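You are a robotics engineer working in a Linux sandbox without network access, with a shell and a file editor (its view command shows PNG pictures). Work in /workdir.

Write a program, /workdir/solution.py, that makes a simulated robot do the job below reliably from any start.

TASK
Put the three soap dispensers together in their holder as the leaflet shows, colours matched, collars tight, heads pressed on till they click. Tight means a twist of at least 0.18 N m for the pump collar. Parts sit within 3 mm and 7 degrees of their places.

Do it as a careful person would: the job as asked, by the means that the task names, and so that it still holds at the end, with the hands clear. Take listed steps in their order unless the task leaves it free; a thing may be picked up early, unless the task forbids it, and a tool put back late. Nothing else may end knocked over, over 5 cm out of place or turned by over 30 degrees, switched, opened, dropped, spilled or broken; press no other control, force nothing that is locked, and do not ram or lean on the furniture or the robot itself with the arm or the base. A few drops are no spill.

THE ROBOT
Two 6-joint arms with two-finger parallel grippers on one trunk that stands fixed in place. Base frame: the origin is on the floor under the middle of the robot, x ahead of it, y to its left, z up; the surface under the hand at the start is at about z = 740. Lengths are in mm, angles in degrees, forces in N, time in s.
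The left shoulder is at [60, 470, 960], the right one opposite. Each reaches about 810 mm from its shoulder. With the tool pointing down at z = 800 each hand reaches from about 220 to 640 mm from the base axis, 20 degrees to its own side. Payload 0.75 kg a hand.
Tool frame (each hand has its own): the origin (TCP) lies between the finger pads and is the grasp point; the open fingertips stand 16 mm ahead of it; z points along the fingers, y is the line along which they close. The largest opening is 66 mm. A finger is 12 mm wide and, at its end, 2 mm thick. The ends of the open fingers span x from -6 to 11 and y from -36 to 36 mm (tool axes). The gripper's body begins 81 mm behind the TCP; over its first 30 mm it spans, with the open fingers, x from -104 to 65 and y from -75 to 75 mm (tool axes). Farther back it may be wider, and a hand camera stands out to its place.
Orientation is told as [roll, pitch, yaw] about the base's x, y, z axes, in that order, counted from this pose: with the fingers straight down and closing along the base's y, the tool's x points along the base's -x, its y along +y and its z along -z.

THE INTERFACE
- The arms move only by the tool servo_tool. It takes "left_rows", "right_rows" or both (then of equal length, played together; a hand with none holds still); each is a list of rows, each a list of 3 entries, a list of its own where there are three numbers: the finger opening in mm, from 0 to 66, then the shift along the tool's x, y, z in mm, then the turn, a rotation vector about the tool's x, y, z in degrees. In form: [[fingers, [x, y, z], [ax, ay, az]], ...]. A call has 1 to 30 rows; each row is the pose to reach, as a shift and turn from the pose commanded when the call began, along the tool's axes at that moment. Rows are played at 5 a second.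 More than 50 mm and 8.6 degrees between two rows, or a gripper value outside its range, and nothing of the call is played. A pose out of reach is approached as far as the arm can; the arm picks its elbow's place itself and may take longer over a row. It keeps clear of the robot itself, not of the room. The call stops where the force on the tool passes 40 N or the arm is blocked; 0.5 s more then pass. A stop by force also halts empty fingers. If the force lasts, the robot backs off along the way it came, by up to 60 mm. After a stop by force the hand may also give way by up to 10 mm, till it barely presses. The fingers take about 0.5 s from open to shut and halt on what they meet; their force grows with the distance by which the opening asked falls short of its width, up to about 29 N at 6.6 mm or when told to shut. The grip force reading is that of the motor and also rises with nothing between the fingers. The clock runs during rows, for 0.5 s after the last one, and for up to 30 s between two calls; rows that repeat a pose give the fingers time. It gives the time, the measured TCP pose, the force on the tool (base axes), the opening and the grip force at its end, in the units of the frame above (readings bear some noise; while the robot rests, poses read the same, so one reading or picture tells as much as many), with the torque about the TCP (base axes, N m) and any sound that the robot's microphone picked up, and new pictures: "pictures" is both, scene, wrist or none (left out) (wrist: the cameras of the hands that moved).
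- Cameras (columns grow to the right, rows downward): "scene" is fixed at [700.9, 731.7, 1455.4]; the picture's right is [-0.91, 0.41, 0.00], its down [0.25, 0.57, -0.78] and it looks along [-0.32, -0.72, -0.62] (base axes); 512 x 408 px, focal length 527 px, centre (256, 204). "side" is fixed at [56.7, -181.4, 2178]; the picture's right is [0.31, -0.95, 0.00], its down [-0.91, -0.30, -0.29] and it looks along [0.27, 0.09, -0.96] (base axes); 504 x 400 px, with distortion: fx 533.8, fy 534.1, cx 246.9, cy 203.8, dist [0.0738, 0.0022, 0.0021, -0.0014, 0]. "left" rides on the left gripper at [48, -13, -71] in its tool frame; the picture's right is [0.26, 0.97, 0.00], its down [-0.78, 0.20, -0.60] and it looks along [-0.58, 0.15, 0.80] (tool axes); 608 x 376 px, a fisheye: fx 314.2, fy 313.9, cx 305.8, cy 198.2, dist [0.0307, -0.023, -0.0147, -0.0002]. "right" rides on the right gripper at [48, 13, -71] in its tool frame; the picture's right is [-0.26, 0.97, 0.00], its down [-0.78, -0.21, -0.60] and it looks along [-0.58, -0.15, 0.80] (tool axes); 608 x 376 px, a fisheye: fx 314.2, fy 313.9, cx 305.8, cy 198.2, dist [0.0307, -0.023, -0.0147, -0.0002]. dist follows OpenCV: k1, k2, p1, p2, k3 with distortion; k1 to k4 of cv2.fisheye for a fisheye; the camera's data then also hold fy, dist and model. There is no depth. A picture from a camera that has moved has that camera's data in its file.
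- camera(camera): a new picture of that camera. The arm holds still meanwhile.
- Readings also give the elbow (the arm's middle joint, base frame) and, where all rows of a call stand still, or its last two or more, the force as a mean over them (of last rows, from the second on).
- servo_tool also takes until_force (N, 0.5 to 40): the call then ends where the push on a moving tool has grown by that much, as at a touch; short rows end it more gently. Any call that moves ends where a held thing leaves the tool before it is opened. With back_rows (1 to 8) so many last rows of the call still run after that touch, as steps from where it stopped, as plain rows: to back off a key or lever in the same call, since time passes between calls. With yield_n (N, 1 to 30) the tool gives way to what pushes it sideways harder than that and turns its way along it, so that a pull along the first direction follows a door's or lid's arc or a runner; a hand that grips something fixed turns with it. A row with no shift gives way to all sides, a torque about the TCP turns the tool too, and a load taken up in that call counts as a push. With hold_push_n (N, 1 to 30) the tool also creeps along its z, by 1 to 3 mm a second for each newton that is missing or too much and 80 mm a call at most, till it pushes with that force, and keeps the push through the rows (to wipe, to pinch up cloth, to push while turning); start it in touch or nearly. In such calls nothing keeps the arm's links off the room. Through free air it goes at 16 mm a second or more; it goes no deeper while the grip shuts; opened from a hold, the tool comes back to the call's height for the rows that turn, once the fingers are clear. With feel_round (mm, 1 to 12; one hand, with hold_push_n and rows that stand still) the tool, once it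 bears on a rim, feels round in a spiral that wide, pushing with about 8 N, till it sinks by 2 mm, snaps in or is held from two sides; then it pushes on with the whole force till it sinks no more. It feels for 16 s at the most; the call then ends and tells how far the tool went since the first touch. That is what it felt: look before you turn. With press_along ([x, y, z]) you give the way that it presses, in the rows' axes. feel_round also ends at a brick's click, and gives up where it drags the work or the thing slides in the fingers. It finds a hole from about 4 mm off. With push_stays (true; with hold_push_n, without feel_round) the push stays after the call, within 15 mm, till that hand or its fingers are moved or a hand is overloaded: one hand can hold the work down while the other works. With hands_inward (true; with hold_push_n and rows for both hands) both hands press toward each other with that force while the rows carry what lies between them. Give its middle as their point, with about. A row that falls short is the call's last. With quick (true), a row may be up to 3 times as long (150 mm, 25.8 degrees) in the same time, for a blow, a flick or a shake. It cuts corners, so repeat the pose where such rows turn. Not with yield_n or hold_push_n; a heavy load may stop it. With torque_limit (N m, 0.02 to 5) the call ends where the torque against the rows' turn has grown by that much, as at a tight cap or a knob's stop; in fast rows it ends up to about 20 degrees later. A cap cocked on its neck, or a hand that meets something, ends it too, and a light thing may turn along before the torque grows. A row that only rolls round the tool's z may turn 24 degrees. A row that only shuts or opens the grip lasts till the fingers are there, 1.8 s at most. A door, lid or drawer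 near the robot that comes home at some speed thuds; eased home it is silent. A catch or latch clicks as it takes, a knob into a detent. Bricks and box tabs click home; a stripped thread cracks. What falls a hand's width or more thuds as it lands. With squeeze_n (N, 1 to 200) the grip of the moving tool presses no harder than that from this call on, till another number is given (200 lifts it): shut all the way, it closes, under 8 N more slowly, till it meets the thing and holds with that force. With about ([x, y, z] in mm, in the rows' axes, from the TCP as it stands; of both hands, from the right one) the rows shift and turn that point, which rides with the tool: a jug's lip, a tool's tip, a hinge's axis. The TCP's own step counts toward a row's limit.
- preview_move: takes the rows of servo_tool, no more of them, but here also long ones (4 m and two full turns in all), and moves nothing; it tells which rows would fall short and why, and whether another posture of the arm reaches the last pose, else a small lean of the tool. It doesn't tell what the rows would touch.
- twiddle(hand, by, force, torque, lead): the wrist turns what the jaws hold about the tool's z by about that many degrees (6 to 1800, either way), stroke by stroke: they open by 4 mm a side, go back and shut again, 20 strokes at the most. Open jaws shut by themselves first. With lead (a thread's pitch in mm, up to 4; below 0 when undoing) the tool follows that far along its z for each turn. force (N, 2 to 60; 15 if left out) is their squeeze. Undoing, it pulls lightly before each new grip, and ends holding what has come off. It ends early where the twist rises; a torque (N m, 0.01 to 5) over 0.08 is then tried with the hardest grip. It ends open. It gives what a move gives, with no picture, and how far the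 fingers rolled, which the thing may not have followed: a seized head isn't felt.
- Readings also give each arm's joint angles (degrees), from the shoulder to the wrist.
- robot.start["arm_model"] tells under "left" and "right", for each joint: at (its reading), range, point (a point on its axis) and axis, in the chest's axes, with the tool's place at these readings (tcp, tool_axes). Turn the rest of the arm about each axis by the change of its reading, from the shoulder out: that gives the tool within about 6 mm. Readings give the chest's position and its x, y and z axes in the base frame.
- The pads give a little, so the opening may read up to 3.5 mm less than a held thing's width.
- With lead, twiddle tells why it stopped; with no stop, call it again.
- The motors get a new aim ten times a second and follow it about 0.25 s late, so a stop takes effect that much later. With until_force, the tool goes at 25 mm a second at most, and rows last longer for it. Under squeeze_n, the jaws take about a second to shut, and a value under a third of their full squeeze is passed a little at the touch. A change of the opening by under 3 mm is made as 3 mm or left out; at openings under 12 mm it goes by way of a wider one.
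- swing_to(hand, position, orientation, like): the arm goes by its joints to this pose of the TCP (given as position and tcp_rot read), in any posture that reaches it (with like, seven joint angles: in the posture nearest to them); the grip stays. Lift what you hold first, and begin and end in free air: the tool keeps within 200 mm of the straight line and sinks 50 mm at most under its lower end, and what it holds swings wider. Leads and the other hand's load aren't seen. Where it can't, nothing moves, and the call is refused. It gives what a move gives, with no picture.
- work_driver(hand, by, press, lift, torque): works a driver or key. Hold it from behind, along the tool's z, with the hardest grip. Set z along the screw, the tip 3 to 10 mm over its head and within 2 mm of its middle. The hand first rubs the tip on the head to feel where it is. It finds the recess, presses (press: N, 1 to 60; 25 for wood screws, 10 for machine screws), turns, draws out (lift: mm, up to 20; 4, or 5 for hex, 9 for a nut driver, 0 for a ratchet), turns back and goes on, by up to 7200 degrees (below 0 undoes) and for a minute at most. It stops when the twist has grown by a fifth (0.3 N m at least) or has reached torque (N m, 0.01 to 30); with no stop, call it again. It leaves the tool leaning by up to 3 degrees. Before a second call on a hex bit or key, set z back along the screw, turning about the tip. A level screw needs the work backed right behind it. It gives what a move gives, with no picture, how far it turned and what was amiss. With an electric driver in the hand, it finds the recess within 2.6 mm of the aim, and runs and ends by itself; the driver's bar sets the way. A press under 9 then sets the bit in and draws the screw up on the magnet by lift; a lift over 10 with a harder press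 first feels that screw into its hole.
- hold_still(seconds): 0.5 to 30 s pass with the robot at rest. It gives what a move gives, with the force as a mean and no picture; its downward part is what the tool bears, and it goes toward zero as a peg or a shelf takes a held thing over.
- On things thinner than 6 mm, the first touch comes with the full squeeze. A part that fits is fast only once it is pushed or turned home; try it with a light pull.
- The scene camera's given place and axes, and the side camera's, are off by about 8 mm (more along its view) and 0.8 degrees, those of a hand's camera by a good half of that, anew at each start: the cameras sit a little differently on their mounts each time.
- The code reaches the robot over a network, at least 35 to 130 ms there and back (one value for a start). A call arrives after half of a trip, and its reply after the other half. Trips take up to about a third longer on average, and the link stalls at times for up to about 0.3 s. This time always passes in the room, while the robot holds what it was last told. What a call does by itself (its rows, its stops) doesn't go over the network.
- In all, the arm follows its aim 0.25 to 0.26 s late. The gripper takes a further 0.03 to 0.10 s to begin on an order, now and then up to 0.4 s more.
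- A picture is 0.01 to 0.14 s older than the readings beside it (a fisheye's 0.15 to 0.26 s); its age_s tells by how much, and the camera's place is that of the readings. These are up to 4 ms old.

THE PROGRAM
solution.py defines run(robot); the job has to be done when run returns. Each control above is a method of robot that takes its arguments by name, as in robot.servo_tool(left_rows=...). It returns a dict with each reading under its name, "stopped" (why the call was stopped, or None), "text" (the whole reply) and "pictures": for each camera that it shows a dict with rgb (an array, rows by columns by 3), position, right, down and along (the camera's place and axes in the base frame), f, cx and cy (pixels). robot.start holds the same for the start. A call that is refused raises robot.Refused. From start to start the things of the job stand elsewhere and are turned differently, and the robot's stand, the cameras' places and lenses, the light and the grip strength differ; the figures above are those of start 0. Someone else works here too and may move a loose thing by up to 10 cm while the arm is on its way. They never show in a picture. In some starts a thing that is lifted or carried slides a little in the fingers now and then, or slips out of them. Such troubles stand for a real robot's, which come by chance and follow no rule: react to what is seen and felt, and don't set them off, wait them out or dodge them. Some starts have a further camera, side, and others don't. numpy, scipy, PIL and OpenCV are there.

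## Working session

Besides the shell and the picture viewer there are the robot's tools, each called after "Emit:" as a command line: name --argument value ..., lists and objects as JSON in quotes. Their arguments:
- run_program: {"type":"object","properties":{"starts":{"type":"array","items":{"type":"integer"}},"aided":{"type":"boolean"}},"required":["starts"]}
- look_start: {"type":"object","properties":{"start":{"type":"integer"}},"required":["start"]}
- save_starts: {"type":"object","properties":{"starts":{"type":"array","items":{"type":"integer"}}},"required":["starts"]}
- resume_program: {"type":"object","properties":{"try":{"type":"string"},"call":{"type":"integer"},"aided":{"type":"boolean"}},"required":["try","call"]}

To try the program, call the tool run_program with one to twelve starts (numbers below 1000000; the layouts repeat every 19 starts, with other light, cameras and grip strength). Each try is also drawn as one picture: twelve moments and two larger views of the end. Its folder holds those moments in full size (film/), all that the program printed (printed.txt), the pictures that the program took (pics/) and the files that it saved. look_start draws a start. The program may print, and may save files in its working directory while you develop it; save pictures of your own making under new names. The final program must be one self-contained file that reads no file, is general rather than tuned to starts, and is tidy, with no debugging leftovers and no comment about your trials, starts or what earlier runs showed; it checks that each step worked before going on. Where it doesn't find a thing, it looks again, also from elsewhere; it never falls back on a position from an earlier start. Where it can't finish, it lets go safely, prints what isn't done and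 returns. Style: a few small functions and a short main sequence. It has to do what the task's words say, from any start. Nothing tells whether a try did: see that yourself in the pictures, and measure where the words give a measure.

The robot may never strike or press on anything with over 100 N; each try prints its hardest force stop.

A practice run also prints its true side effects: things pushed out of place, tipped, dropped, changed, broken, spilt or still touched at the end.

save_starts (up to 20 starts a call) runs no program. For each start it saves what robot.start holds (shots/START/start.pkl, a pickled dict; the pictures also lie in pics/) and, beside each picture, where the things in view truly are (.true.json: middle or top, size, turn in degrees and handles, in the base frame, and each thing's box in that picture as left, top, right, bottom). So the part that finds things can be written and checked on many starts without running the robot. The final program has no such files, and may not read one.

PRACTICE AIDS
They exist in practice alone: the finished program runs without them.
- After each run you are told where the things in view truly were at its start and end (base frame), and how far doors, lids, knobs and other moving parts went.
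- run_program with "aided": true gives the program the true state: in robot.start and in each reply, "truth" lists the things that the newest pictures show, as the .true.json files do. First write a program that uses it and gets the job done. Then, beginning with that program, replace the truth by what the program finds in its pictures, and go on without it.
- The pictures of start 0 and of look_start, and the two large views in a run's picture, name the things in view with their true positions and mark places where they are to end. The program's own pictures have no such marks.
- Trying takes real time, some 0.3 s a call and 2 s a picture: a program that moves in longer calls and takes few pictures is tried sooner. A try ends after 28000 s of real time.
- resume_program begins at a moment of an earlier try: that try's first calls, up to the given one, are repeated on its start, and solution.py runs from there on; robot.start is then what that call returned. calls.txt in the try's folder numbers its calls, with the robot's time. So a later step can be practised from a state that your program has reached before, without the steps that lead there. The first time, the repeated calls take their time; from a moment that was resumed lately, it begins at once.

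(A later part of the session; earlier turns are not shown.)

```bash
cd /workdir && cat src/e_view.py src/f_calib.py src/g_find.py src/h_bench.py
```

```text
# ---------------------------------------------------------------- pictures

TONES = {
    "orange": lambda r, g, b: 0.6 * r + 0.2 * g - 1.2 * b,
    "green": lambda r, g, b: 1.4 * g - 0.8 * (r + b),
    "blue": lambda r, g, b: 0.8 * b - r,
    "white": lambda r, g, b: np.minimum(np.minimum(r, g), b),
    "black": lambda r, g, b: -np.maximum(np.maximum(r, g), b),
}
HUES = {  # ranges of log(red / green), log(green / blue) and brightness
    "orange": ((0.33, 0.52, 50), (2, 3, 999)),
    "green": ((-2, 0.07, 25), (-0.08, 2, 999)),
    "blue": ((-2, -2, 25), (-0.12, -0.22, 999)),
    "white": ((-0.17, -0.15, 58), (0.14, 0.19, 999)),
    "table": ((0.24, -0.1, 30), (0.6, 0.13, 180)),
}
EDGE_STEP = 3.5


class View:
    """A hand camera's picture, with the arm's state at the time."""

    def __init__(self, arm, picture):
        self.arm, self.motors = arm, arm.motors
        self.in_hand = fingers_at(np.eye(4), arm.width) + arm.carried(np.eye(4))
        self.rgb = cv2.GaussianBlur(picture["rgb"].astype(np.float32), (0, 0), 0.8)
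        self.focal = np.array([picture["f"], picture["fy"]])
        self.centre = np.array([picture["cx"], picture["cy"]]) - 0.5
        self.angles = np.linspace(0, 1.2, 240)
        self.radii = self.angles * np.polyval([*picture["dist"][3::-1], 1], self.angles ** 2)
        self.rgb *= self.white_balance()

    def white_balance(self):
        """Gains that give the table its known colour."""
        warm, yellow = self.hues()
        table = (warm > 0.27) & (warm < 0.6) & (abs(yellow - 0.05) < 0.15)
        if table.mean() > 0.15:
            self.arm.gains = TABLE_COLOUR / np.median(self.rgb[table], axis=0)
        return self.arm.gains

    def hues(self):
        r, g, b = np.log(self.rgb + 8).transpose(2, 0, 1)
        return r - g, g - b

    def mask(self, colour):
        return cv2.inRange(np.dstack([*self.hues(), self.rgb.max(2)]), *HUES[colour])

    @functools.cache
    def blobs(self, colour):
        """The outlines, in pixels, of the patches of a colour."""
        mask = cv2.morphologyEx(self.mask(colour), cv2.MORPH_OPEN, np.ones((3, 3)))
        outlines = cv2.findContours(mask, cv2.RETR_EXTERNAL, cv2.CHAIN_APPROX_SIMPLE)[0]
        return [outline[:, 0] for outline in outlines if cv2.contourArea(outline) > 60]

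    @property
    def tool(self):
        return self.arm.forward(self.motors + self.arm.offsets)

    @property
    def pose(self):
        return self.tool @ self.arm.eye

    def pixels(self, points):
        """Where points, given in the camera's frame, lie in the picture."""
        angle = np.arctan2(norm(points[..., :2], axis=-1), points[..., 2])
        radius = np.interp(angle, self.angles, self.radii)[..., None]
        return unit(points[..., :2]) * radius * self.focal + self.centre

    def rays(self, pixels):
        flat = (pixels - self.centre) / self.focal
        angle = np.interp(norm(flat, axis=-1), self.radii, self.angles)[..., None]
        return np.concatenate([unit(flat) * np.sin(angle), np.cos(angle)], -1)

    def frames(self, points):
        """Which points, given in the camera's frame, fall inside the picture."""
        pixels, size = self.pixels(points), np.array(self.rgb.shape[1::-1])
        return ((pixels > 4) & (pixels < size - 5)).all(-1) & (unit(points)[..., 2] > 0.52)

    def shows(self, points, things):
        """Which points, given in the camera's frame, are in the picture and behind no finger or thing."""
        shown, camera, tool = self.frames(points), self.pose, self.tool
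        for thing in things + [thing.at(tool @ thing.pose) for thing in self.in_hand]:
            local = inv(thing.pose) @ camera
            shown &= ~thing.shape.hides(local[:3, 3], place(local, points), 0.7)
        return shown

    def outline(self, shape, pose, things):
        """The marks of a shape that show as edges: their points, and the outward normals in the camera's frame."""
        seen = inv(self.pose) @ pose
        eye = inv(seen)[:3, 3]
        facing = np.einsum("mfi,mi->mf", shape.marks[:, 3:], eye - shape.marks[:, 0]) > 0
        points, along, outward = shape.marks[facing[:, 0] != facing[:, 1], :3].transpose(1, 0, 2)
        normals = unit(np.cross(points - eye, along))
        normals *= np.sign((normals * outward).sum(1, keepdims=True))
        probes = points + 0.2 * UP if shape.rimmed else eye + 3 * (points + 0.6 * normals - eye)
        shown = ~shape.hides(eye, probes, 0) & self.shows(place(seen, points), things)
        return points[shown], normals[shown] @ seen[:3, :3].T

    def edges(self, colour, points, normals, reach):
        """How many pixels outward from each point the colour ends; NaN where no such edge is near."""
        steps = np.arange(-reach - 1, reach + 1.1, 0.5)
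        rays = unit(points)[:, None] + normals[:, None] * steps[:, None] / self.focal[0]
        rgb = cv2.remap(self.rgb, self.pixels(rays).astype(np.float32), None, cv2.INTER_LINEAR,
                        borderMode=cv2.BORDER_REPLICATE)
        tone = TONES[colour](*rgb.transpose(2, 0, 1))
        fall, steps = tone[:, :-2] - tone[:, 2:], steps[2:-2]
        before, here, after = fall[:, :-2], fall[:, 1:-1], fall[:, 2:]
        peaks = (here >= before) & (here > after) & (here > EDGE_STEP)
        merit = peaks * np.minimum(here, 5 * EDGE_STEP) * np.exp(-(steps / reach) ** 2)
        exact = steps + 0.25 * (before - after) / np.minimum(before - 2 * here + after, -1e-6)
        return np.where(peaks.any(1), exact[np.arange(len(points)), merit.argmax(1)], np.nan)


def fit(thing, views, others, frame, spread, reaches=(14, 10, 6, 4, 2.5, 2.5)):
    """Move a pose until the thing's outline lies on the pictures' edges.

    The spread tells how far it may be off, as shifts and turns in the given frame.
    Returns the pose and the share of the outline that lies on edges, which is low if little of it shows.
    """
    change, pose, misses = np.zeros(6), thing.pose, np.zeros(0)
    for reach in reaches:
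        slopes, misses = [np.zeros((0, 6))], [np.zeros(0)]
        for view in views:
            points, normals = view.outline(thing.shape, pose, others)
            if len(points):
                seen = place(inv(view.pose) @ pose, points)
                misses.append(view.edges(thing.colour, seen, normals, reach))
                normals = normals @ (inv(frame) @ view.pose)[:3, :3].T
                lever = np.radians(np.cross(place(inv(frame) @ pose, points) - change[:3], normals))
                slopes.append(np.hstack([normals, lever]) * view.focal[0] / norm(seen, axis=1)[:, None])
        slopes, misses = np.concatenate(slopes), np.concatenate(misses)
        found, step, prior = ~np.isnan(misses), np.zeros(6), np.diag(reach / np.square(spread))
        for _ in range(6):
            weights = 1 / (1 + ((misses - slopes @ step)[found] / (reach / 4)) ** 2)
            weighted = slopes[found].T * weights
            step = np.linalg.solve(weighted @ slopes[found] + prior, weighted @ misses[found] - prior @ change)
        change, misses = change + step, misses - slopes @ step
        pose = frame @ from_twist(change) @ inv(frame) @ thing.pose
    return pose, (abs(misses) < 1.5).sum() / max(len(misses), 20)


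def extents(pixels):
    """Widths of a set of pixels in six directions, and its centre."""
    along = pixels @ turn("z", np.arange(0, 180, 30))[:, :2, 0].T
    return np.ptp(along, axis=-2), (along.min(-2) + along.max(-2))[..., [0, 3]] / 2


def guesses(thing, view, rests):
    """Poses at which a thing would cover a patch of its colour, each with how badly the sizes differ."""
    camera = view.pose

    def spot(pixel, height):
        ray = view.rays(pixel) @ camera[:3, :3].T
        return camera[:3, 3] + ray * (height - camera[2, 3]) / np.minimum(ray[..., 2:], -0.01)

    marks = thing.shape.marks[::3, 0]
    height = rests[:, 2:3] @ np.append(marks.mean(0), 1)
    for blob in view.blobs(thing.colour):
        widths, centre = extents(blob)
        target = spot(centre, height)
        if not (abs(target[:, :2] - TABLE_MIDDLE) < TABLE_HALF).all():
            continue
        poses = rests.copy()
        poses[:, :2, 3] = (target - poses[:, :3, :3] @ marks.mean(0))[:, :2]
        seen = inv(camera) @ poses
        sizes, centres = extents(view.pixels(marks @ seen[:, :3, :3].transpose(0, 2, 1) + seen[:, None, :3, 3]))
        poses[:, :3, 3] += target - spot(centres, height)
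        errors = (abs(sizes - widths).mean(1) + 2) / widths.mean()
        yield from [(errors[k], poses[k], view) for k in np.argsort(errors)[:4] if errors[k] < 0.45]


# ---------------------------------------------------------------- calibration

def calibrate_camera(arm, views):
    """Find how the camera sits on the hand from the open fingers' outline."""
    tries = [(*fit(Thing(FINGERTIPS, view.tool @ shift(x, y), "black"), [altered(view, in_hand=[])], [], view.pose,
                   (6, 6, 6, 0.3, 0.3, 0.3), (30, 20, 14, 10, 6, 4, 2.5, 2.5)), view)
             for view in views for x in (-4, 4) for y in (-4, 4)]
    changes = [twist(inv(arm.eye) @ inv(tool) @ view.pose) for tool, share, view in tries if share > 0.9]
    if not changes:
        raise Trouble(f"the {arm.side} camera does not show the fingers")
    arm.eye = arm.mount = arm.eye @ from_twist(np.median(changes, axis=0))


def sight_holder(view, guess):
    """The holder's pose in the camera's frame, from this picture alone, or None."""
    holder = Thing(HOLDER, guess, "white")
    ranked = sorted(guesses(holder, view, spun(shift(z=TABLE_Z), 10)), key=lambda item: item[0])
    for start in [pose for _, pose, _ in ranked[:4]] if guess is None else [guess]:
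        pose, share = fit(holder.at(start), [view], [], start, (20, 20, 10, 4, 4, 10),
                          (20, 14, 10, 8, 6, 4, 2.5, 2.5) if guess is None else (10, 6, 4, 2.5, 2.5))
        if share > 0.8 and len(view.outline(HOLDER, pose, [])[0]) > 0.45 * len(HOLDER.marks):
            return inv(view.pose) @ pose
    return None


def calibrate_joints(arms, sightings):
    """Set the joint offsets so that all sightings of the holder agree; returns the pose they agree on."""
    spread = np.repeat([0.6, 3, 0.7, 0.4], 3)
    weights = np.outer([300 / norm(seen[:3, 3]) for _, seen in sightings], [2, 2, 1.5, 5, 6, 7])

    def holders(numbers):
        for arm, own in zip(arms, numbers.reshape(2, -1) * spread):
            arm.offsets, arm.eye = own[:6], arm.mount @ from_twist(own[6:])
        return np.array([view.pose @ seen for view, seen in sightings])

    def errors(numbers):
        poses = holders(numbers)
        return np.append(numbers, twist(inv(flat(poses.mean(0))) @ poses) * weights)

    return flat(holders(least_squares(errors, np.zeros(24), loss="soft_l1", max_nfev=25).x).mean(0))


def flat(pose):
    return shift(*pose[:2, 3], TABLE_Z) @ turn("z", heading(pose[:3, 0]))


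def spun(pose, step, period=360):
    """A pose turned about the vertical in steps."""
    return turn("z", np.arange(0, period, step)) @ pose


# ---------------------------------------------------------------- finding things

RESTING = (15, 15, 0.7, 0.3, 0.3, 15)


def upright(shape, foot=0.0):
    return spun(shift(z=TABLE_Z + foot), 15, PERIODS[shape])


def locate(thing, views, others, spread=RESTING, reaches=(14, 10, 6, 4, 2.5, 2.5)):
    return fit(thing, views, others, shift(*thing.middle), spread, reaches)


def search(thing, views, others, rests):
    """The pose of a thing that the pictures bear out best, or None."""
    ranked = sorted((guess for view in views for guess in guesses(thing, view, rests)), key=lambda item: item[0])
    free = (guess for guess in ranked if thing.at(guess[1]).gap(others, 0) > -2.5)
    best, best_share = None, 0.68
    for _, pose, view in itertools.islice(free, 60):
        pose, share = locate(thing.at(pose), [view], others, reaches=(8, 5, 3, 2.5))
        if share > best_share and thing.at(pose).gap(others, 0) > -2.5:
            near = best_views(thing.at(pose), views, others)
            pose, _ = locate(thing.at(pose), near, others, reaches=(5, 3))
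            share = np.mean([locate(thing.at(pose), [view], others, (0.7,) * 6, (3, 2.5))[1] for view in near] or [0])
            if share > best_share and len(near) > 1:
                best, best_share = pose, share
        if best_share > 0.93:
            break
    return best


def best_views(thing, views, others):
    """The pictures that show a thing best."""
    def worth(view):
        points = place(inv(view.pose) @ thing.pose, thing.shape.marks[::4, 0])
        shown = view.shows(points, others).mean() if view.frames(points).any() else 0
        return (shown > 0.3) * shown / norm(points[0])

    worths = np.array([worth(view) for view in views])
    return [views[k] for k in np.argsort(-worths)[:4] if worths[k] > 0]


def carrier(shape, things):
    """The rack or stand in which these things are lined up."""
    spots = np.array([thing.pose[:3, 3] for thing in things])
    along = np.linalg.svd(spots - spots.mean(0))[2][0]
    return Thing(shape, shift(*spots.mean(0)[:2], TABLE_Z) @ turn("z", heading(along)))


# ---------------------------------------------------------------- the bench

LOOKOUTS = [(62, 300, 0, 10), (66, 510, 0, -35), (52, 420, -15, 35), (48, 630, 30, 0), (42, 380, 5, -20),
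            (38, 520, 10, 25), (20, 500, 5, -10), (22, 270, -5, 15), (-8, 440, 0, 10), (-8, 235, -5, -15)]
CELL = 5.0
CELLS = np.stack(np.meshgrid(np.arange(180, 860, CELL), np.arange(-720, 720, CELL), [TABLE_Z], indexing="ij"),
                 -1)[:, :, 0]


class Bench:
    """The arms, and what is known of the table and the things on it."""

    def __init__(self, robot):
        self.arms = [Arm(robot, "right"), Arm(robot, "left")]
        self.holder = Thing(HOLDER, None, "white", "holder")
        self.parts = [Part(shape, bay) for shape in SEATS for bay in POCKETS]
        self.fixtures, self.bare = [], None
        self.dice, self.surveyed = np.random.default_rng(0), False

    def things(self, *but):
        return [thing for thing in [self.holder] + self.parts + self.fixtures
                if thing.pose is not None and thing not in but]

    def part(self, shape, bay):
        return next(part for part in self.parts if part.shape is shape and part.bay == bay)

    def move_holder(self, pose):
        """Note a new pose of the holder, and of all that sits in it."""
        for part in self.parts:
            if part.placed:
                part.pose = pose @ inv(self.holder.pose) @ part.pose
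        self.holder.pose = pose

    def make_way(self, arm):
        for other in self.arms:
            home = other.lookout(*LOOKOUTS[-1])
            if other is not arm and norm((home - other.pose)[:3, 3]) > 50:
                travel(self, other, home)


def survey(bench):
    """Pictures of the whole table, from other places each time."""
    views, change = [], bench.dice.uniform(-1, 1, 4) * [4, 15, 3, 25] * bench.surveyed
    for arm in bench.arms:
        bench.make_way(arm)
        arm.opening = OPEN
        for lookout in LOOKOUTS:
            travel(bench, arm, arm.lookout(*lookout + change))
            views.append(arm.look())
    bench.surveyed = True
    return views


def calibrate(bench, views):
    """Find the holder, and calibrate the cameras and the arms by it."""
    for arm in bench.arms:
        calibrate_camera(arm, [view for view in views if view.arm is arm][::3])
    pose = None
    for _ in range(2):
        sightings = [(view, seen) for view in views if (seen := sight_holder(view, pose)) is not None]
        if not sightings:
            raise Trouble("the holder is not found")
        pose = calibrate_joints(bench.arms, sightings)
    say("holder", twist(pose), [view.arm.side[0] for view, _ in sightings], bench.arms[0].offsets, bench.arms[1].offsets)
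    if any(sum(view.arm is arm for view, _ in sightings) < 2 for arm in bench.arms):
        raise Trouble("the holder is not seen from enough sides")
    bench.holder.pose = pose


def find_holder(bench, views):
    holder, others = bench.holder, bench.things(bench.holder)
    pose, share = locate(holder, best_views(holder, views, others), others)
    pose = pose if share > 0.6 else search(holder, views, [], upright(HOLDER))
    if pose is None:
        raise Trouble("the holder is not found")
    bench.move_holder(flat(pose))


def find_parts(bench, views):
    for part in bench.parts:
        if part.pose is not None and not part.done:
            others = bench.things(part)
            pose, share = locate(part, best_views(part, views, others), others, reaches=(5, 3, 2.5))
            say("stock", part.name, share)
            if share < 0.6:
                part.pose, part.placed = None, False
    for shape, base, foot, hidden in [(BOTTLE, None, 0, 0), (INSERT, RACK, 12, 82), (PLATE, STAND, 4, 15),
                                      (HEAD, None, 0, 0), (COLLAR, None, 0, 0)]:
        parts = [part for part in bench.parts if part.shape is shape]
        for part in (part for part in parts if part.pose is None):
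            top = Thing(shape.above(hidden - foot), None, part.colour)
            part.pose = search(top, views, bench.things(), upright(shape, foot))
            if part.pose is None:
                raise Trouble(f"the {part.name} is not found")
        if base and all(thing.shape is not base for thing in bench.fixtures):
            bench.fixtures.append(carrier(base, parts))


def take_stock(bench):
    views = survey(bench)
    if bench.holder.pose is None:
        calibrate(bench, views)
    else:
        find_holder(bench, views)
    find_parts(bench, views)
    if bench.bare is None:
        map_table(bench, views)


def map_table(bench, views):
    """Mark where the table is free or under a loose thing, and take what else stands on it for tall."""
    bare = np.zeros(CELLS.shape[:2], bool)
    for view in views:
        points = place(inv(view.pose), CELLS)
        seen = cv2.remap(cv2.erode(view.mask("table"), None), view.pixels(points).astype(np.float32), None, 0)
        bare |= (seen > 0) & view.shows(points.reshape(-1, 3), []).reshape(bare.shape)
    for thing in bench.things():
        bare |= (thing.shape.distance(place(inv(thing.pose), CELLS.reshape(-1, 3))) < 25).reshape(bare.shape)
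    bare = ~ndimage.binary_opening(~bare, np.ones((7, 7)))
    patches = ndimage.label(ndimage.binary_opening(bare, np.ones((7, 7))))[0]
    bench.bare = patches == np.bincount(patches[patches > 0]).argmax()
    edges = ConvexHull(CELLS[bench.bare][:, :2]).equations
    patches, count = ndimage.label(~bench.bare & (CELLS[..., :2] @ edges[:, :2].T + edges[:, 2] < -20).all(-1))
    for foot in (CELLS[patches == k + 1] for k in range(count)):
        if len(foot) > 40:
            bench.fixtures.append(Thing(Shape(np.concatenate([foot, foot + [125, 0, 255]]), spacing=25), np.eye(4)))
```

```bash
cd /workdir && cat src/i_plan.py src/j_skill.py src/k_main.py
```

```text
# ---------------------------------------------------------------- planning

HOVER = shift(z=-45)
BARRED = 30.0  # the cost of a seat that no arm can serve
UPRIGHT_REACH = 545.0  # from a shoulder, with the tool pointing straight down


def opening_for(width):
    return min(width + (13 if width == 44 else 20), OPEN)


def strain(arm, poses, lift):
    """How awkward it is for an arm to take tool poses and rise from them; infinite out of its reach."""
    joints = arm.solve(np.array([poses, poses @ HOVER, raised(poses, lift)]))
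    cost = (joints[..., 5] / 110) ** 2 + (joints[..., 3] / 50) ** 2 + np.maximum(45 - joints[..., 2], 0) / 12
    return np.where(in_range(joints), cost, np.inf).max(0)


def ground_gap(tools):
    """How far the palm stays from the table and from the robot's own stand."""
    x, z = np.moveaxis(tools[..., ::2, :3] @ PALM.corners.T + tools[..., ::2, 3:], -2, 0)
    return np.minimum(z - TABLE_Z, np.maximum(x - PLATFORM_X, z - PLATFORM_Z)).min(-1)


def clearance(tool, width, things):
    """How far a hand stays from the things and the ground."""
    return min([ground_gap(tool)] + [piece.gap(things + [PLATFORM], 12) for piece in hand_at(tool, width)])


def options(part, goals, arms, fitting):
    """Arm, grip, width and goal for each way within reach to take a part to a goal, the cheapest first."""
    holds = [hold for hold in GRIPS[part.shape] if hold[2] < MAKESHIFT or not fitting]
    poses, lift, found = np.array([hold[0] for hold in holds]), DEPTHS[part.shape] + 28, []
    for arm in arms:
        strains = strain(arm, np.concatenate([[part.pose], goals])[:, None] @ poses, lift)
        costs = 0.6 * strains[0] + strains[1:] + [hold[2] for hold in holds]
        found += [(costs[goal, hold], arm, *holds[hold][:2], goals[goal]) for goal, hold in np.argwhere(costs < np.inf)]
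    return sorted(found, key=lambda option: option[0])


def planner(bench, part, things, fitting=False):
    """A function that picks the best of the options, counting how well the hand keeps clear, or None."""
    @functools.cache
    def crowding(tool, width):
        tool = np.frombuffer(tool).reshape(4, 4)
        gap = min(clearance(pose, opening_for(width), things) for pose in (tool, tool @ HOVER))
        return np.inf if gap < 1.5 else 12 / gap - 1

    def plan(start, goals):
        best, least = None, np.inf
        for cost, arm, grip, width, goal in options(part.at(start), goals, bench.arms, fitting):
            for pose in (goal, start):
                if cost < least:
                    cost += crowding((pose @ grip).round(4).tobytes(), width)
            if cost < least:
                best, least = (arm, grip, width, goal), cost - 0.3
        return best

    return plan


def aloft(arm, pose, level):
    """The pose raised to a level, and drawn toward the shoulder as far as the reach requires."""
    pose = raised(pose, level - pose[2, 3])
    inward = unit(arm.shoulder[:2] - pose[:2, 3])
    poses = np.array([shift(*inward * way) @ pose for way in range(0, 120, 10)])
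    return poses[in_range(arm.solve(poses), 3).argmax()]


def travel(bench, arm, goal):
    """Go up, across and down to a pose, no higher than it takes to pass over everything."""
    things, start = bench.things(arm.load) + [PLATFORM], arm.pose
    for level in max(start[2, 3], goal[2, 3]) + np.arange(0, 200, 15):
        way = [aloft(arm, start, level), aloft(arm, goal, level)]
        if level > TABLE_Z + 235 or all(
                piece.gap(things, 12) >= 12 for tool in arm.forward(arm.line(*way, 130))
                for piece in hand_at(tool, arm.width) + arm.carried(tool)):
            break
    arm.move(*way, goal)


def free_spots(bench, part, keep_out):
    """Places on the table with room for a part and the fingers, the nearest to the holder first."""
    room = 62 if part.shape in (BOTTLE, HEAD) else 45
    spots = CELLS[::4, ::4][ndimage.distance_transform_edt(bench.bare)[::4, ::4] * CELL > room]
    spots = spots[np.min([norm((spots - arm.shoulder)[:, :2], axis=1) for arm in bench.arms], 0) < UPRIGHT_REACH + 40]
    for thing in bench.things(part) + keep_out:
        spots = spots[thing.shape.distance(place(inv(thing.pose), spots)) > room - 12]
    ways = norm(spots - bench.holder.middle, axis=1) + norm(spots - part.middle, axis=1)
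    return spots[np.argsort(ways)]


def alike(part, pose):
    """The poses that are as good as this one, by the part's symmetry."""
    return pose @ turn("z", np.arange(0, 360, PERIODS[part.shape]))


def things_to_come(bench, part, holder):
    """How all else will stand when it is the part's turn, with the holder at this pose."""
    earlier = bench.parts[:bench.parts.index(part)]
    seated = [other.at(holder @ other.seat) for other in earlier]
    return bench.things(bench.holder, part, *earlier) + [bench.holder.at(holder)] + seated


def can_take(bench, part, things):
    return planner(bench, part, things)(part.pose, [part.pose]) is not None


def plan_stopover(bench, part, holder, keep_out=()):
    """A plan to set a part down on the table where it is out of the way and can go on to its seat."""
    plan = planner(bench, part, bench.things(part))
    onward = planner(bench, part, things_to_come(bench, part, holder), True)
    for spot in free_spots(bench, part, list(keep_out)) if can_take(bench, part, bench.things(part)) else []:
        goals = [goal for goal in shift(*spot[:2]) @ upright(part.shape) if onward(goal, alike(part, holder @ part.seat))]
        found = goals and plan(part.pose, np.concatenate([alike(part, goal) for goal in goals]))
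        if found:
            return found
    raise Trouble(f"there is no way to move the {part.name}")


def work_costs(bench, poses):
    """For poses of the holder, how much trouble it is to bring all parts to their seats and screw the collars on."""
    total = 0
    for part in bench.parts:
        goals, costs = poses @ part.seat, [np.full(len(poses), BARRED if part.shape in (INSERT, PLATE) else 4.0)]
        spans = [norm(goals[:, :2, 3] - arm.shoulder[:2], axis=1) for arm in bench.arms]
        for grip in SLOT_GRIPS if part.shape is PLATE else []:
            cost = lean(grip) / 30 + np.where(ground_gap(goals @ grip) > 20, 0, np.inf)
            for arm in bench.arms:
                detour = 4 * np.isinf(strain(arm, alike(part, part.pose) @ grip, 40)).all()
                costs.append(cost + strain(arm, goals @ grip, 40) / 2 + detour)
        for arm, span in zip(bench.arms, spans):
            if part.shape is not PLATE and norm(part.pose[:2, 3] - arm.shoulder[:2]) < 700:
                costs.append(np.where(span < 660, (np.maximum(span - 520, 0) / 100) ** 2, np.inf))
        total = total + np.min(costs, axis=0)
        if part.shape is COLLAR:
            total[np.min(spans, axis=0) > UPRIGHT_REACH] = np.inf
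    return total


def sliding(start, goals, share):
    """The holder's poses on straight slides to the goals, at these shares of the way."""
    spin = wrap(heading(goals[..., :3, 0]) - heading(start[:3, 0]))
    poses = turn("z", heading(start[:3, 0]) + spin[..., None] * share)
    poses[..., :3, 3] = start[:3, 3] + share[:, None] * (goals - start)[..., None, :3, 3]
    return poses


def plan_slide(bench):
    """Where to slide the holder so that the arms can work on it, and the parts that are in the way."""
    start = bench.holder.pose
    goals = np.concatenate([[start]] + [shift(x, y) @ spun(shift(z=TABLE_Z), 10)
                                        for x in range(280, 480, 15) for y in range(-260, 260, 20)])
    moves = twist(inv(start) @ goals)
    costs = np.mean([work_costs(bench, shift(x, y) @ goals @ turn("z", x * y / 12))
                     for x in (-6, 6) for y in (-6, 6)], axis=0)
    costs += 2.5 + norm(moves[:, :2], axis=1) / 100 + abs(moves[:, 5]) / 50
    costs[0] = work_costs(bench, goals[:1])[0]
    loose = [part for part in bench.parts if part.pose[2, 3] < TABLE_Z + 2 or part.shape not in (INSERT, PLATE)]
    fixed = np.concatenate([CELLS[ndimage.binary_dilation(bench.bare) & ~bench.bare][::2]]
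                           + [place(thing.pose, thing.shape.points[::2]) for thing in bench.fixtures[:2]])
    best, least = None, np.inf
    for k in np.argsort(costs):
        if costs[k] >= least:
            break
        path = sliding(start, goals[k], np.linspace(0, 1, 16))
        gaps = holder_gaps(path, fixed).min(1)
        if (gaps[1:] < np.minimum(14, gaps[0] + np.arange(15) * (k > 0))).any():
            continue
        gaps = holder_gaps(path, np.array([part.middle for part in loose]))
        near = gaps.min(0) < np.minimum([min(part.shape.radius, 36) + 14 for part in loose], gaps[0] - 1)
        if costs[k] + 3 * near.sum() < least:
            best, least = (goals[k], list(itertools.compress(loose, near))), costs[k] + 3 * near.sum()
    if best is None:
        raise Trouble("the holder cannot be brought within reach")
    return best


def holder_gaps(poses, points):
    """Level distances from the holder at each pose to each point."""
    local = (points - poses[:, None, :3, 3]) @ poses[:, :3, :2]
    return norm(np.maximum(abs(local) - [125, 50], 0), axis=-1)


# ---------------------------------------------------------------- handling

# Heights over its seat at which a part meets the rim, is safely in, and comes to rest by its own weight.
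ENTRIES = {BOTTLE: (24, 15, 0), INSERT: (62, 8, 0), COLLAR: (14, 12, 9), HEAD: (10, 11.5, 8), PLATE: (12, 8, 0)}
BEARERS = {INSERT: BOTTLE, COLLAR: BOTTLE, HEAD: COLLAR}
DEGREES_PER_MM = 120.0  # of the collar's thread
TIGHT = 0.28  # N m beyond what it takes to turn the loose collar


def recheck(bench, thing, views):
    """Correct a thing's pose from close pictures, if they show enough of it."""
    others = bench.things(thing, views[0].arm.load)
    if sum(len(view.outline(thing.shape, thing.pose, others)[0]) for view in views) < 20:
        return say("unseen", thing.name)
    pose, share = locate(thing.at(flat(thing.pose)) if thing is bench.holder else thing, views, others)
    say("recheck", thing.name, twist(inv(thing.pose) @ pose), share)
    if share < 0.4:
        raise Trouble(f"the {thing.name} is not where it should be")
    if thing is bench.holder:
        bench.move_holder(pose)
    thing.pose = pose


def check_grip(arm, views):
    """See how the part really sits between the fingers."""
    views = [altered(view, motors=arm.motors, in_hand=view.in_hand[:2]) for view in views]
    pose, share = fit(*arm.carried(arm.pose), views, [], arm.pose @ PAD, (3, 1, 3, 2, 4, 4),
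                      (20, 14, 10, 6, 4, 2.5, 2.5))
    say("grip", twist(inv(arm.pose @ PAD) @ pose @ arm.grip @ PAD), share)
    if share < 0.35:
        raise Trouble(f"the {arm.load.name} is not seen in the fingers")
    arm.grip = inv(pose) @ arm.pose


def close_on(arm, tool, width):
    """Come down along the fingers to a pose and shut them on something this wide."""
    arm.move(tool @ shift(z=-30), tool @ shift(z=-10), speed=100)
    arm.glide(tool, tool[:3, 2], patience=2)
    arm.fingers(0)
    say("grasp", arm.side, lean(tool), twist(inv(tool) @ arm.pose), arm.width)
    if abs(arm.width - width) > 5:
        raise Trouble("the fingers missed")


def grasp(bench, thing, arm, grip, width):
    bench.make_way(arm)
    arm.opening = opening_for(width)
    travel(bench, arm, thing.pose @ grip @ HOVER)
    recheck(bench, thing, [arm.look()])
    close_on(arm, thing.pose @ grip, width)
    return grip @ shift(*(inv(thing.pose @ grip) @ arm.pose)[:3, 3] * [1, 0, 1])


def pick_up(bench, part, arm, grip, width):
    arm.grip = grasp(bench, part, arm, grip, width)
    arm.load = part
    arm.move(raised(arm.pose, DEPTHS[part.shape] + 20 if part.shape in (INSERT, PLATE) else 20), speed=80)


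def release(arm):
    arm.play([arm.joints])
    arm.fingers(arm.width + 14)
    arm.load = None
    arm.move(arm.pose @ HOVER, speed=100)


def set_down(bench, arm, goal):
    part = arm.load
    travel(bench, arm, raised(goal @ arm.grip, 30))
    check_grip(arm, [arm.look()])
    arm.move(raised(goal @ arm.grip, 10), speed=80)
    arm.glide(goal @ arm.grip)
    part.pose = goal
    release(arm)
    recheck(bench, part, [arm.look()])


def sight_seat(bench, arm, seat):
    """Look at the held part and at its seat from two sides; returns the pose that the part must take."""
    part, views = arm.load, []
    over = raised(bench.holder.pose @ seat @ arm.grip, DEPTHS[part.shape] + 28)
    travel(bench, arm, aloft(arm, over @ shift(y=25), over[2, 3]))
    views.append(arm.look())
    arm.move(aloft(arm, over @ shift(y=-25), over[2, 3]))
    views.append(arm.look())
    check_grip(arm, views)
    bearer = bench.part(BEARERS[part.shape], part.bay) if part.shape in BEARERS else bench.holder
    recheck(bench, bearer, views)
    goal = bench.holder.pose @ seat
    if bearer is not bench.holder:
        goal[:2, 3] = bearer.pose[:2, 3]
    return goal


def put_in(bench, arm, seat):
    """Ease the held part into its seat; where it lands on the rim, look and try again."""
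    part = arm.load
    rim, caught, rest = ENTRIES[part.shape]
    for miss in (0, 1.2, -1.2, 0.4, 2.4, -2.4, 1.6, -0.6, 3.4):
        goal = sight_seat(bench, arm, seat)
        tool = shift(*miss * bench.holder.pose[:3, 1]) @ goal @ arm.grip
        arm.move(raised(tool, DEPTHS[part.shape] + 28), raised(tool, rim + 16), speed=80)
        arm.glide(raised(tool, rim + 1.5), patience=4)
        say("rim", (arm.pose - tool)[:3, 3])
        arm.glide(raised(tool, rest), steer=0)
        say("down", (arm.pose - tool)[:3, 3], arm.force)
        if (arm.pose - tool)[2, 3] < caught:
            break
    else:
        raise Trouble(f"the {part.name} does not go in")
    if part.shape is HEAD:
        press_home(arm)
    part.pose, part.placed = raised(goal, rest * (part.shape is COLLAR)), True
    release(arm)
    view = arm.look()
    tell(bench, part)
    recheck(bench, part, [view])


def press_home(arm):
    joints = arm.joints
    for force in range(12, 46, 4):
        arm.play(np.linspace(arm.aim, joints + arm.give(joints, -force * UP), 4))
        say("press", force, (arm.pose - arm.forward(joints))[:3, 3], arm.force, arm.heard, arm.width)
        if "snap" in arm.heard or "click" in arm.heard:
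            return
    raise Trouble(f"the {arm.load.name} does not click")


def tighten(bench, collar):
    """Screw a collar down stroke by stroke, in ever smaller steps, until the wrist feels it tight."""
    arm = min(bench.arms, key=lambda arm: norm(arm.shoulder - collar.middle))
    grip, width, _ = GRIPS[COLLAR][0]
    bearing, loose = heading(collar.middle - arm.shoulder), []

    def tool(roll):
        return shift(*collar.pose[:3, 3]) @ turn("z", bearing - roll) @ grip

    bench.make_way(arm)
    arm.opening = width + 16
    travel(bench, arm, tool(-150) @ HOVER)
    for _ in range(7):
        close_on(arm, tool(-150), width)
        roll, bias = -150, arm.aim - arm.solve(tool(-150)) + arm.give(arm.joints, -1.5 * UP)
        while roll < 150:
            height = (collar.pose - bench.holder.pose @ collar.seat)[2, 3]
            felt = arm.torque[2] - np.median(loose or [0.1])
            say("turn", roll, height, int(100 * felt), (arm.pose - tool(roll))[:3, 3], arm.force, arm.width, arm.heard)
            if felt > TIGHT:
                arm.play([arm.joints - [0, 0, 0, 0, 0, 3]] * 2)
                release(arm)
                collar.pose = raised(collar.pose, -height)
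                view = arm.look()
                tell(bench, collar)
                return recheck(bench, collar, [view])
            step = 2 if felt > 0.08 else min(max(height * DEGREES_PER_MM - 120, 8), 100, 156 - roll)
            collar.pose = raised(collar.pose, -min(step / DEGREES_PER_MM, height))
            arm.play(arm.solve(tool(np.linspace(roll, roll + step, 2 + int(step / 7.5))[1:])) + bias)
            roll += step
            if felt < 0.08:
                loose.append(arm.torque[2])
        arm.fingers(width + 16)
        arm.play([arm.aim - [0, 0, 0, 0, 0, back] for back in np.linspace(0, roll + 150, 15)])
    raise Trouble(f"the {collar.name} does not get tight")


def plan_drag(bench, goal):
    """Arm, grip and width with which the holder can be slid farthest toward the goal, and where it then stands."""
    path, tries = sliding(bench.holder.pose, goal, np.linspace(0, 1, 21)), []
    for arm, (grip, width, cost) in itertools.product(bench.arms, GRIPS[HOLDER]):
        strains = strain(arm, path @ grip, 45)
        for step, pose in enumerate(path):
            if np.isinf(strains[step]) or clearance(pose @ grip, width, bench.things(bench.holder)) < 8:
                break
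            tries.append((cost + strains[:step + 1].max() - step / 2, arm, grip, width, pose))
    if not tries:
        raise Trouble("the holder cannot be taken")
    return min(tries, key=lambda item: item[0])[1:]


def follow_holder(bench, arm, grip):
    """See where the gripped holder stands; it turns somewhat between the fingers."""
    holder, view, pivot = bench.holder, arm.look(), shift(*grip[:2, 3])
    starts = flat(arm.pose @ inv(grip)) @ pivot @ turn("z", np.arange(-24, 25, 3)) @ inv(pivot)
    pose, share = max((locate(holder.at(start @ shift(y=slip)), [view], bench.things(holder))
                       for start in starts for slip in (0, -6, 6)), key=lambda found: found[1])
    say("follow", twist(inv(starts[8]) @ pose), share, arm.width, arm.force)
    if share < 0.6:
        raise Trouble("the holder has slipped")
    holder.pose = flat(pose)


def slide_holder(bench, goal):
    """Take the holder by a partition and slide it toward the goal."""
    holder = bench.holder
    arm, grip, width, goal = plan_drag(bench, goal)
    grip = grasp(bench, holder, arm, grip, width)
    arm.play([step + arm.give(step, 6 * UP) for step in arm.line(arm.pose, goal @ grip, 60)])
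    for _ in range(4):
        follow_holder(bench, arm, grip)
        say("slid", twist(inv(goal) @ holder.pose))
        if (abs(twist(inv(goal) @ holder.pose)) < [6, 6, 6, 2, 2, 2]).all():
            break
        change = arm.solve(goal @ inv(holder.pose) @ arm.pose) - arm.joints
        arm.play(np.linspace(arm.aim, arm.aim + 0.8 * change, 8))
    arm.play(np.linspace(arm.aim, arm.joints, 4))
    follow_holder(bench, arm, grip)
    release(arm)
    recheck(bench, holder, [arm.look()])


# ---------------------------------------------------------------- the job

def bring_holder_near(bench):
    """Slide the empty holder to where the arms can work on it, clearing its way first."""
    for _ in range(4):
        goal, in_the_way = plan_slide(bench)
        say("slide", twist(bench.holder.pose), twist(goal), [part.name for part in in_the_way], len(bench.fixtures))
        if np.allclose(goal, bench.holder.pose):
            return
        swept = [bench.holder.at(pose) for pose in sliding(bench.holder.pose, goal, np.linspace(0, 1, 10))]
        for part in in_the_way:
            move_aside(bench, part, goal, swept)
        slide_holder(bench, goal)
        if norm(twist(inv(goal) @ bench.holder.pose)) < 12 and work_costs(bench, bench.holder.pose[None]) < BARRED:
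            return


def clear_round_holder(bench):
    """Move the parts that the hands could not get at once the holder is filled."""
    for part in bench.parts:
        if not can_take(bench, part, things_to_come(bench, part, bench.holder.pose)):
            move_aside(bench, part, bench.holder.pose)


def move_aside(bench, part, holder, keep_out=()):
    arm, grip, width, goal = plan_stopover(bench, part, holder, keep_out)
    say("ASIDE", part.name, twist(goal))
    pick_up(bench, part, arm, grip, width)
    set_down(bench, arm, goal)


def install(bench, part):
    snap(bench)
    say("INSTALL", part.name)
    while not part.placed:
        plan = planner(bench, part, bench.things(part), True)(part.pose, alike(part, bench.holder.pose @ part.seat))
        if plan:
            arm, grip, width, goal = plan
            pick_up(bench, part, arm, grip, width)
            put_in(bench, arm, inv(bench.holder.pose) @ goal)
        else:
            move_aside(bench, part, bench.holder.pose)
    if part.shape is COLLAR:
        tighten(bench, part)
    part.done = True


def let_go(bench):
    for arm in bench.arms:
        if arm.load and arm.width > 5:
            set_down(bench, arm, arm.load.pose)
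        elif arm.pose[2, 3] < TABLE_Z + 200 or arm.load:
            release(arm)


def run(robot):
    robot = Recorder(robot)
    bench = Bench(robot)
    for _ in range(6):
        try:
            let_go(bench)
            take_stock(bench)
            if not any(part.placed for part in bench.parts):
                bring_holder_near(bench)
                clear_round_holder(bench)
            for part in bench.parts:
                if not part.done:
                    install(bench, part)
            break
        except Trouble as trouble:
            say("TROUBLE", trouble)
    let_go(bench)
    bench.make_way(None)
    print("Not done:", ", ".join(part.name for part in bench.parts if not part.done) or "nothing")
```

```bash
cd /workdir && ls dev runs && cat dev/rec.py dev/mk.sh dev/o.sh dev/ed.py dev/sn.py dev/dv.py dev/mock.py
```

```text
dev:
an1.py
an2.py
an3.py
base0.py
cal.pkl
cal0.pkl
cal1.pkl
cal13.pkl
cal3.pkl
cover.py
crop4.py
dims.py
dv.py
ed.py
fing.py
fing2.py
fing3.py
gl.py
hand.py
lg.py
mk.sh
mock.py
mont.py
names.py
o.sh
pl.py
rec.py
rp.py
sn.py
t2.py
t_cal.py
t_find.py
t_map.py
t_plan.py
t_sag.py
t_stock.py
t_sync.py
vis0.py
x_col.py
x_fine.py
x_head.py
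x_lib.py
x_main.py
x_plate.py
x_survey.py

runs:
002_start0
003_start0
003_start2
003_start9
004_start2
005_start2
006_start2
007_start0
007_start1
007_start13
007_start3
008_start7
009_start7
010_start7
011_start7
012_start7
013_start7
014_start7
015_start7
016_start7
017_start0
017_start16
017_start2
017_start5
018_start0
018_start16
018_start2
018_start5
019_start16
019_start3
020_start1
020_start11
020_start12
020_start14
020_start15
020_start4
020_start6
020_start8
021_start1
021_start11
021_start12
021_start14
021_start15
021_start4
021_start6
021_start8
import pickle as _pickle
class Recorder:
    def __init__(s,robot):
        s._r=robot; s.start=robot.start; s.Refused=robot.Refused; s._f=open('log.pkl','wb'); s.n=0; s.truth=[]; s._dump('start',{},robot.start); global REC; REC=s
    def _dump(s,name,kw,r):
        _pickle.dump(dict(n=s.n,name=name,kw=kw,r={k:(v if k!='pictures' else {c:{a:(b if a!='rgb' else cv2.imencode('.png',b)[1]) for a,b in p.items()} for c,p in v.items()}) for k,v in r.items()}),s._f); s._f.flush()
        s.truth=r.get('truth') or s.truth
        s.clock=r.get('clock',getattr(s,'__dict__').get('clock',0))
    def note(s,**kw): _pickle.dump(dict(n=s.n,name='note',**kw),s._f); s._f.flush()
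    def __getattr__(s,name):
        def call(**kw):
            s.n+=1; r=getattr(s._r,name)(**kw); s._dump(name,kw,r); s.last=r; return r
        return call
def say(*a):
    with open('out.txt','a') as f, np.printoptions(precision=1,suppress=True,linewidth=200): print(f'[{REC.n} {REC.clock:.0f}]',*[round(x,2) if isinstance(x,float) else x for x in a],file=f)
def snap(b):
    S=dict(arms=[{k:v for k,v in a.__dict__.items() if k not in('robot','load')} for a in b.arms],loads=[b.parts.index(a.load) if a.load else None for a in b.arms],holder=b.holder.pose,parts=[{k:v for k,v in p.__dict__.items() if k!='shape'} for p in b.parts],
        fix=[(f.pose,'RACK' if f.shape is RACK else 'STAND' if f.shape is STAND else f.shape.points) for f in b.fixtures],
        rest={k:v for k,v in b.__dict__.items() if k not in('arms','holder','parts','fixtures','sightings')})
    _pickle.dump(S,open(f'snap{REC.n}.pkl','wb'))
def restore(robot,run,n):
    S=_pickle.load(open(f'/workdir/runs/{run}/snap{n}.pkl','rb'));b=Bench.__new__(Bench);b.__dict__.update(S['rest']);b.arms=[]
    b.holder=Thing(HOLDER,S['holder'],'white','holder');b.parts=[Part(s,y) for s in SEATS for y in POCKETS]
    for d,l in zip(S['arms'],S['loads']):
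        a=Arm.__new__(Arm);a.__dict__.update(d);a.robot,a.load=robot,None if l is None else b.parts[l];b.arms.append(a)
    for p,d in zip(b.parts,S['parts']): p.__dict__.update(d)
    b.fixtures=[Thing(globals()[x] if isinstance(x,str) else Shape(x,spacing=25),pose) for pose,x in S['fix']]
    REC.n=n
    return b
def tell(bench,part):
    T=[t for t in REC.truth if part.name.split(' (')[0] in t['name']];H=[t for t in REC.truth if 'holder' in t['name']]
    if T and H:
        t=min(T,key=lambda t:norm(t['centre']-part.middle));h=shift(*H[0]['centre'][:2],740)@turn('z',H[0]['yaw'])
        say('TRUE',t['name'],place(inv(h),t['centre']),t['foot_top_z'],wrap(t['yaw']-H[0]['yaw']),t['tilt'])

def _safe(f):
    def g(*a):
        try: f(*a)
        except Exception as e: say('HOOK',repr(e))
    return g
snap,tell=_safe(snap),_safe(tell)
#!/bin/bash
cd /workdir; cat src/*.py > solution.py; [ -n "$1" ] && cat dev/rec.py "$@" >> solution.py; python -m py_compile solution.py
python dev/names.py
#!/bin/bash
# compact view of out.txt
sed -E 's/([0-9]\.[0-9])[0-9]+( |\])/\1\2/g; s/ +/ /g; s/\[ /[/g; s/ \]/]/g; s/ \[\]//' /workdir/runs/$1/out.txt
def sub(f,old,new):
    p='/workdir/src/'+f if '/' not in f else f;s=open(p).read()
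    assert s.count(old)==1,(f,s.count(old),old[:60])
    open(p,'w').write(s.replace(old,new))
def between(f,a,b,new):
    p='/workdir/src/'+f if '/' not in f else f;s=open(p).read();i=s.index(a);j=s.index(b,i+1) if b else len(s)
    open(p,'w').write(s[:i]+new+s[j:])
"""exec: snapshot helpers. B,V=at(run,snap,[calls]) gives the bench at the snapshot and views at these calls"""
exec(open('/workdir/dev/dv.py').read())
exec(open('/workdir/dev/rec.py').read())
REC=NS(n=0,clock=0);np.set_printoptions(precision=2,suppress=True,linewidth=200)
say=lambda *a:0
@functools.lru_cache(2)
def log(run): return {l['n']:l for l in load('/workdir/runs/'+run) if l['name']!='note'}
def snaps(run): return sorted(int(f.split('snap')[-1][:-4]) for f in glob.glob(f'/workdir/runs/{run}/snap*.pkl'))
def at(run,n,ns):
    B=restore(None,run,n);V=[]
    for k in ns:
        r=log(run)[k]['r']
        for a in B.arms:
            if a.side in r.get('pictures',{}): v=mkview(a,r);v.n=k;v.truth=r.get('truth');V.append(v)
    return B,V
def show(items,scale=1,cols=2,out='/workdir/v/a.png',box=None):
    ims=[]
    for v,things in items:
        im=draw(v,np.zeros((0,3)),scale)
        for t,c in zip(things,itertools.cycle([(255,0,255),(0,255,255),(255,255,0)])): im=draw(v,place(inv(v.pose)@t.pose,v.outline(t.shape,t.pose,[])[0]),scale,c,im)
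        ims.append(im if box is None else im[int(box[1]*scale):int(box[3]*scale),int(box[0]*scale):int(box[2]*scale)])
    mont(ims,out,cols,1,[v.n for v,_ in items])
import sys,pickle,glob,types,os; sys.path.insert(0,'/workdir/dev')
from mont import mont
from lg import load
for f in sorted(glob.glob('/workdir/src/*.py')): exec(compile(open(f).read(),f,'exec'))
NS=types.SimpleNamespace
CAL={(0,'left'):([0.5,-0.2,0,-2.4,-0.4,-1.7],[-4.3,-4.7,4.9,-0.1,0.4,0.3]),(0,'right'):([-0.9,-0.1,0.3,0.5,1.5,-2.7],[-2.2,1.1,0.7,-0.1,0.2,0.1]),
(2,'left'):([-0.2,0,-0.2,0.1,0.2,-4.1],[-1.4,2.7,1,-0.2,-0.3,-0.3]),(2,'right'):([-0.3,0,-0.1,1,0.4,-0.7],[1.5,-0.6,8.2,0.4,0.6,0.3]),
(9,'left'):([0.6,-0.4,-0.1,-1.5,1.2,-3.6],[-0.8,-2.6,-3.1,-0.3,-0.1,-0.1]),(9,'right'):([-0.4,-0.1,-0.2,3.1,-0.8,-2.8],[-2.6,3.3,5,-0.1,0.1,0.1])}
def mkarm(s,side):
    A=Arm(NS(start=pickle.load(open(f'/workdir/shots/{s}/start.pkl','rb'))),side)
    if (s,side) in CAL: A.offsets=np.array(CAL[s,side][0]);A.eye=A.nominal_eye@from_twist(CAL[s,side][1])
    return A
def dec(p): return p if p['rgb'].ndim==3 else dict(p,rgb=cv2.imdecode(p['rgb'],1))
def mkview(A,r): A.read(r);return View(A,dec(r['pictures'][A.side]))
def logviews(d,upto=10**9):
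    L=load(d);st=dict(L[0]['r']);st['pictures']={k:dec(p) for k,p in st['pictures'].items()};AR={s:Arm(NS(start=st),s) for s in ('left','right')};V=[]
    for l in L:
        if l['name']=='note' or l['n']>upto: continue
        for s,A in AR.items():
            if s+'_position' in l['r']: A.read(l['r'])
            if s in l['r'].get('pictures',{}): v=View(A,dec(l['r']['pictures'][s]));v.n=l['n'];v.truth=l['r'].get('truth');V.append(v)
    return L,AR,V
def draw(v,pts,scale=2,col=(0,255,0),img=None,gamma=.7):
    im=(255*(np.clip(cv2.resize(v.rgb,None,fx=scale,fy=scale,interpolation=cv2.INTER_CUBIC),0,255)/255)**gamma).astype(np.uint8) if img is None else img
    for u in (v.pixels(pts)+.5)*scale-.5:
        x,y=np.round(u).astype(int)
        if 0<=y<im.shape[0] and 0<=x<im.shape[1]: im[y:y+1+(scale>2),x:x+1+(scale>2)]=col
    return im
def crop(v,pts,size=400,pad=15,**k):
    u=v.pixels(pts);c=(u.min(0)+u.max(0))/2;h=(u.max(0)-u.min(0)).max()/2+pad;sc=min(size/(2*h),5)
    im=draw(v,pts,sc,**k);return cv2.getRectSubPix(im,(size,size),tuple(np.round(c*sc)+.5))
def fitdims(make,D,sig,obs,nposes,psig,reaches=(8,5,3,3)):
    """obs: (view,colour,posefn(x)->pose,pose index,others,variant)"""
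    D0=np.array(D,float);x=np.r_[D0,np.zeros(6*nposes)];n=len(D0)
    def model(x,vis):
        sh={k:make(x[:n],k) for k in {o[5] for o in obs}};out=[]
        for v,c,pf,i,oth,k in obs:
            P=pf(x[n+6*i:n+6*i+6]);p,nn=v.outline(sh[k],P,oth if vis else []);out.append((unit(place(inv(v.pose)@P,p)),nn))
        return out
    for reach in reaches:
        E=[]
        for (p,nn),o in zip(model(x,1),obs):
            m=o[0].edges(o[1],p,nn,reach);ok=~np.isnan(m);E.append((unit(p+nn*m[:,None]/314)[ok],nn[ok]))
        def res(x):
            r=[]
            for (p,nn),(e,en) in zip(model(x,0),E):
                j=(norm(e[:,None]-p,axis=2)+(en@nn.T<.7)).argmin(1);r.append((e*nn[j]).sum(1)*314)
            return np.concatenate(r)
        for _ in range(2):
            r=res(x);w=1/np.sqrt(1+(r/(reach/4))**2);J=np.array([(res(x+.02*e)-r)/.02 for e in np.eye(len(x))]).T;w*=abs(J).max(1)<25;J*=w[:,None]
            Pm=np.diag(4/np.r_[np.broadcast_to(sig,n),np.tile(psig,nposes)]**2);x=x-np.linalg.solve(J.T@J+Pm,J.T@(r*w)+Pm@(x-np.r_[D0,np.zeros(6*nposes)]))
    print(x[:n],'res',np.median(abs(r)).round(2),len(r));print(x[n:].reshape(-1,6))
    return x,model(x,1)
def pics(d,ns,out='/workdir/v/a.png',cols=2,box=None,scale=1):
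    L=load('/workdir/runs/'+d);ims=[];lab=[]
    for l in L:
        if l['name']!='note' and l['n'] in ns:
            for c,p in l['r']['pictures'].items():
                im=(255*(dec(p)['rgb']/255)**.75).astype(np.uint8);ims.append(im[box[1]:box[3],box[0]:box[2]] if box else im);lab.append(l['n'])
    mont(ims,out,cols,scale,lab)
def calls(d,ns):
    for l in load('/workdir/runs/'+d):
        if l['name']!='note' and l['n'] in ns:
            s='left' if 'left_rows' in l['kw'] else 'right';r=l['r'];row=l['kw'][s+'_rows'][-1]
            print(l['n'],r['clock'],round(row[0]),np.round(row[1],1),np.round(row[2],1),r[s+'_position'],r[s+'_joint angles'],r[s+'_wrist_force'],r[s+'_gripper_width'],r['stopped'] or '')
"""crash test without the simulator: perfect kinematic robot, vision that always agrees. python dev/mock.py RUN (its first survey gives the scene)"""
exec(open('/workdir/dev/t_map.py').read())
exec(open('/workdir/dev/rec.py').read())
np.set_printoptions(precision=0,suppress=True,linewidth=200)
class Fake:
    class Refused(Exception): pass
    def __init__(s,B): s.B=B;s.n=0;s.clock=0;s.cmd={a.side:a.forward(a.motors-sag(a.motors)) for a in B.arms};s.truth=[]
    def servo_tool(s,pictures=None,**kw):
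        (k,rows),=kw.items();side=k[:-5];a=next(a for a in s.B.arms if a.side==side);s.n+=1;s.clock+=.5+len(rows)/5
        P=[np.eye(4)]+[from_twist(np.r_[r[1],r[2]]) for r in rows];d=np.array([twist(inv(p)@q) for p,q in zip(P,P[1:])])
        roll=(norm(d[:,:3],axis=1)<1)&(norm(d[:,3:5],axis=1)<.5)
        if (norm(d[:,:3],axis=1)>50).any() or (norm(d[:,3:],axis=1)>np.where(roll,24,8.6)).any(): raise s.Refused('row too long')
        T=s.cmd[side]=s.cmd[side]@P[-1];q=a.solve(T);T=a.forward(q+sag(q+sag(q)))
        w=rows[-1][0] or s.want
        col=[p for p in s.B.parts if p.shape is COLLAR and p.placed and not p.done]
        tq=.5 if col and (col[0].pose-s.B.holder.pose@col[0].seat)[2,3]<.1 else .1
        return {side+'_position':T[:3,3],side+'_tcp_rot':Rotation.from_matrix((T@inv(DOWN))[:3,:3]).as_euler('xyz',degrees=True),side+'_gripper_width':w,side+'_wrist_force':[0,0,0],side+'_torque':[0,0,tq],'heard':'snap','stopped':None,'text':'','pictures':{side:PIC}}
def mock(B):
    global fit,close_on,PIC,REC,say,snap,tell,take_stock
    REC=R=Fake(B);PIC=pickle.load(open('/workdir/shots/0/start.pkl','rb'))['pictures']['left']
    for a in B.arms: a.robot=R;a.rest()
    fit=lambda thing,*a,**k:(thing.pose,1.-1e-4*abs(wrap(heading(thing.pose[:3,0])-heading(a[0][0].tool[:3,0]),90)) if a[0] else 1)
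    c=close_on
    def close_on(arm,tool,width): R.want=width;c(arm,tool,width)
    say=lambda *a:print(R.n,round(R.clock),*a) if a[0].isupper() else 0
    snap=tell=take_stock=lambda *a:0
    return R
if 'mock' in sys.argv[0]:
    say=lambda *a:0;B=first(sys.argv[1])[0];R=mock(B);Bench=lambda r:B;Recorder=lambda r:r;run(R)
```

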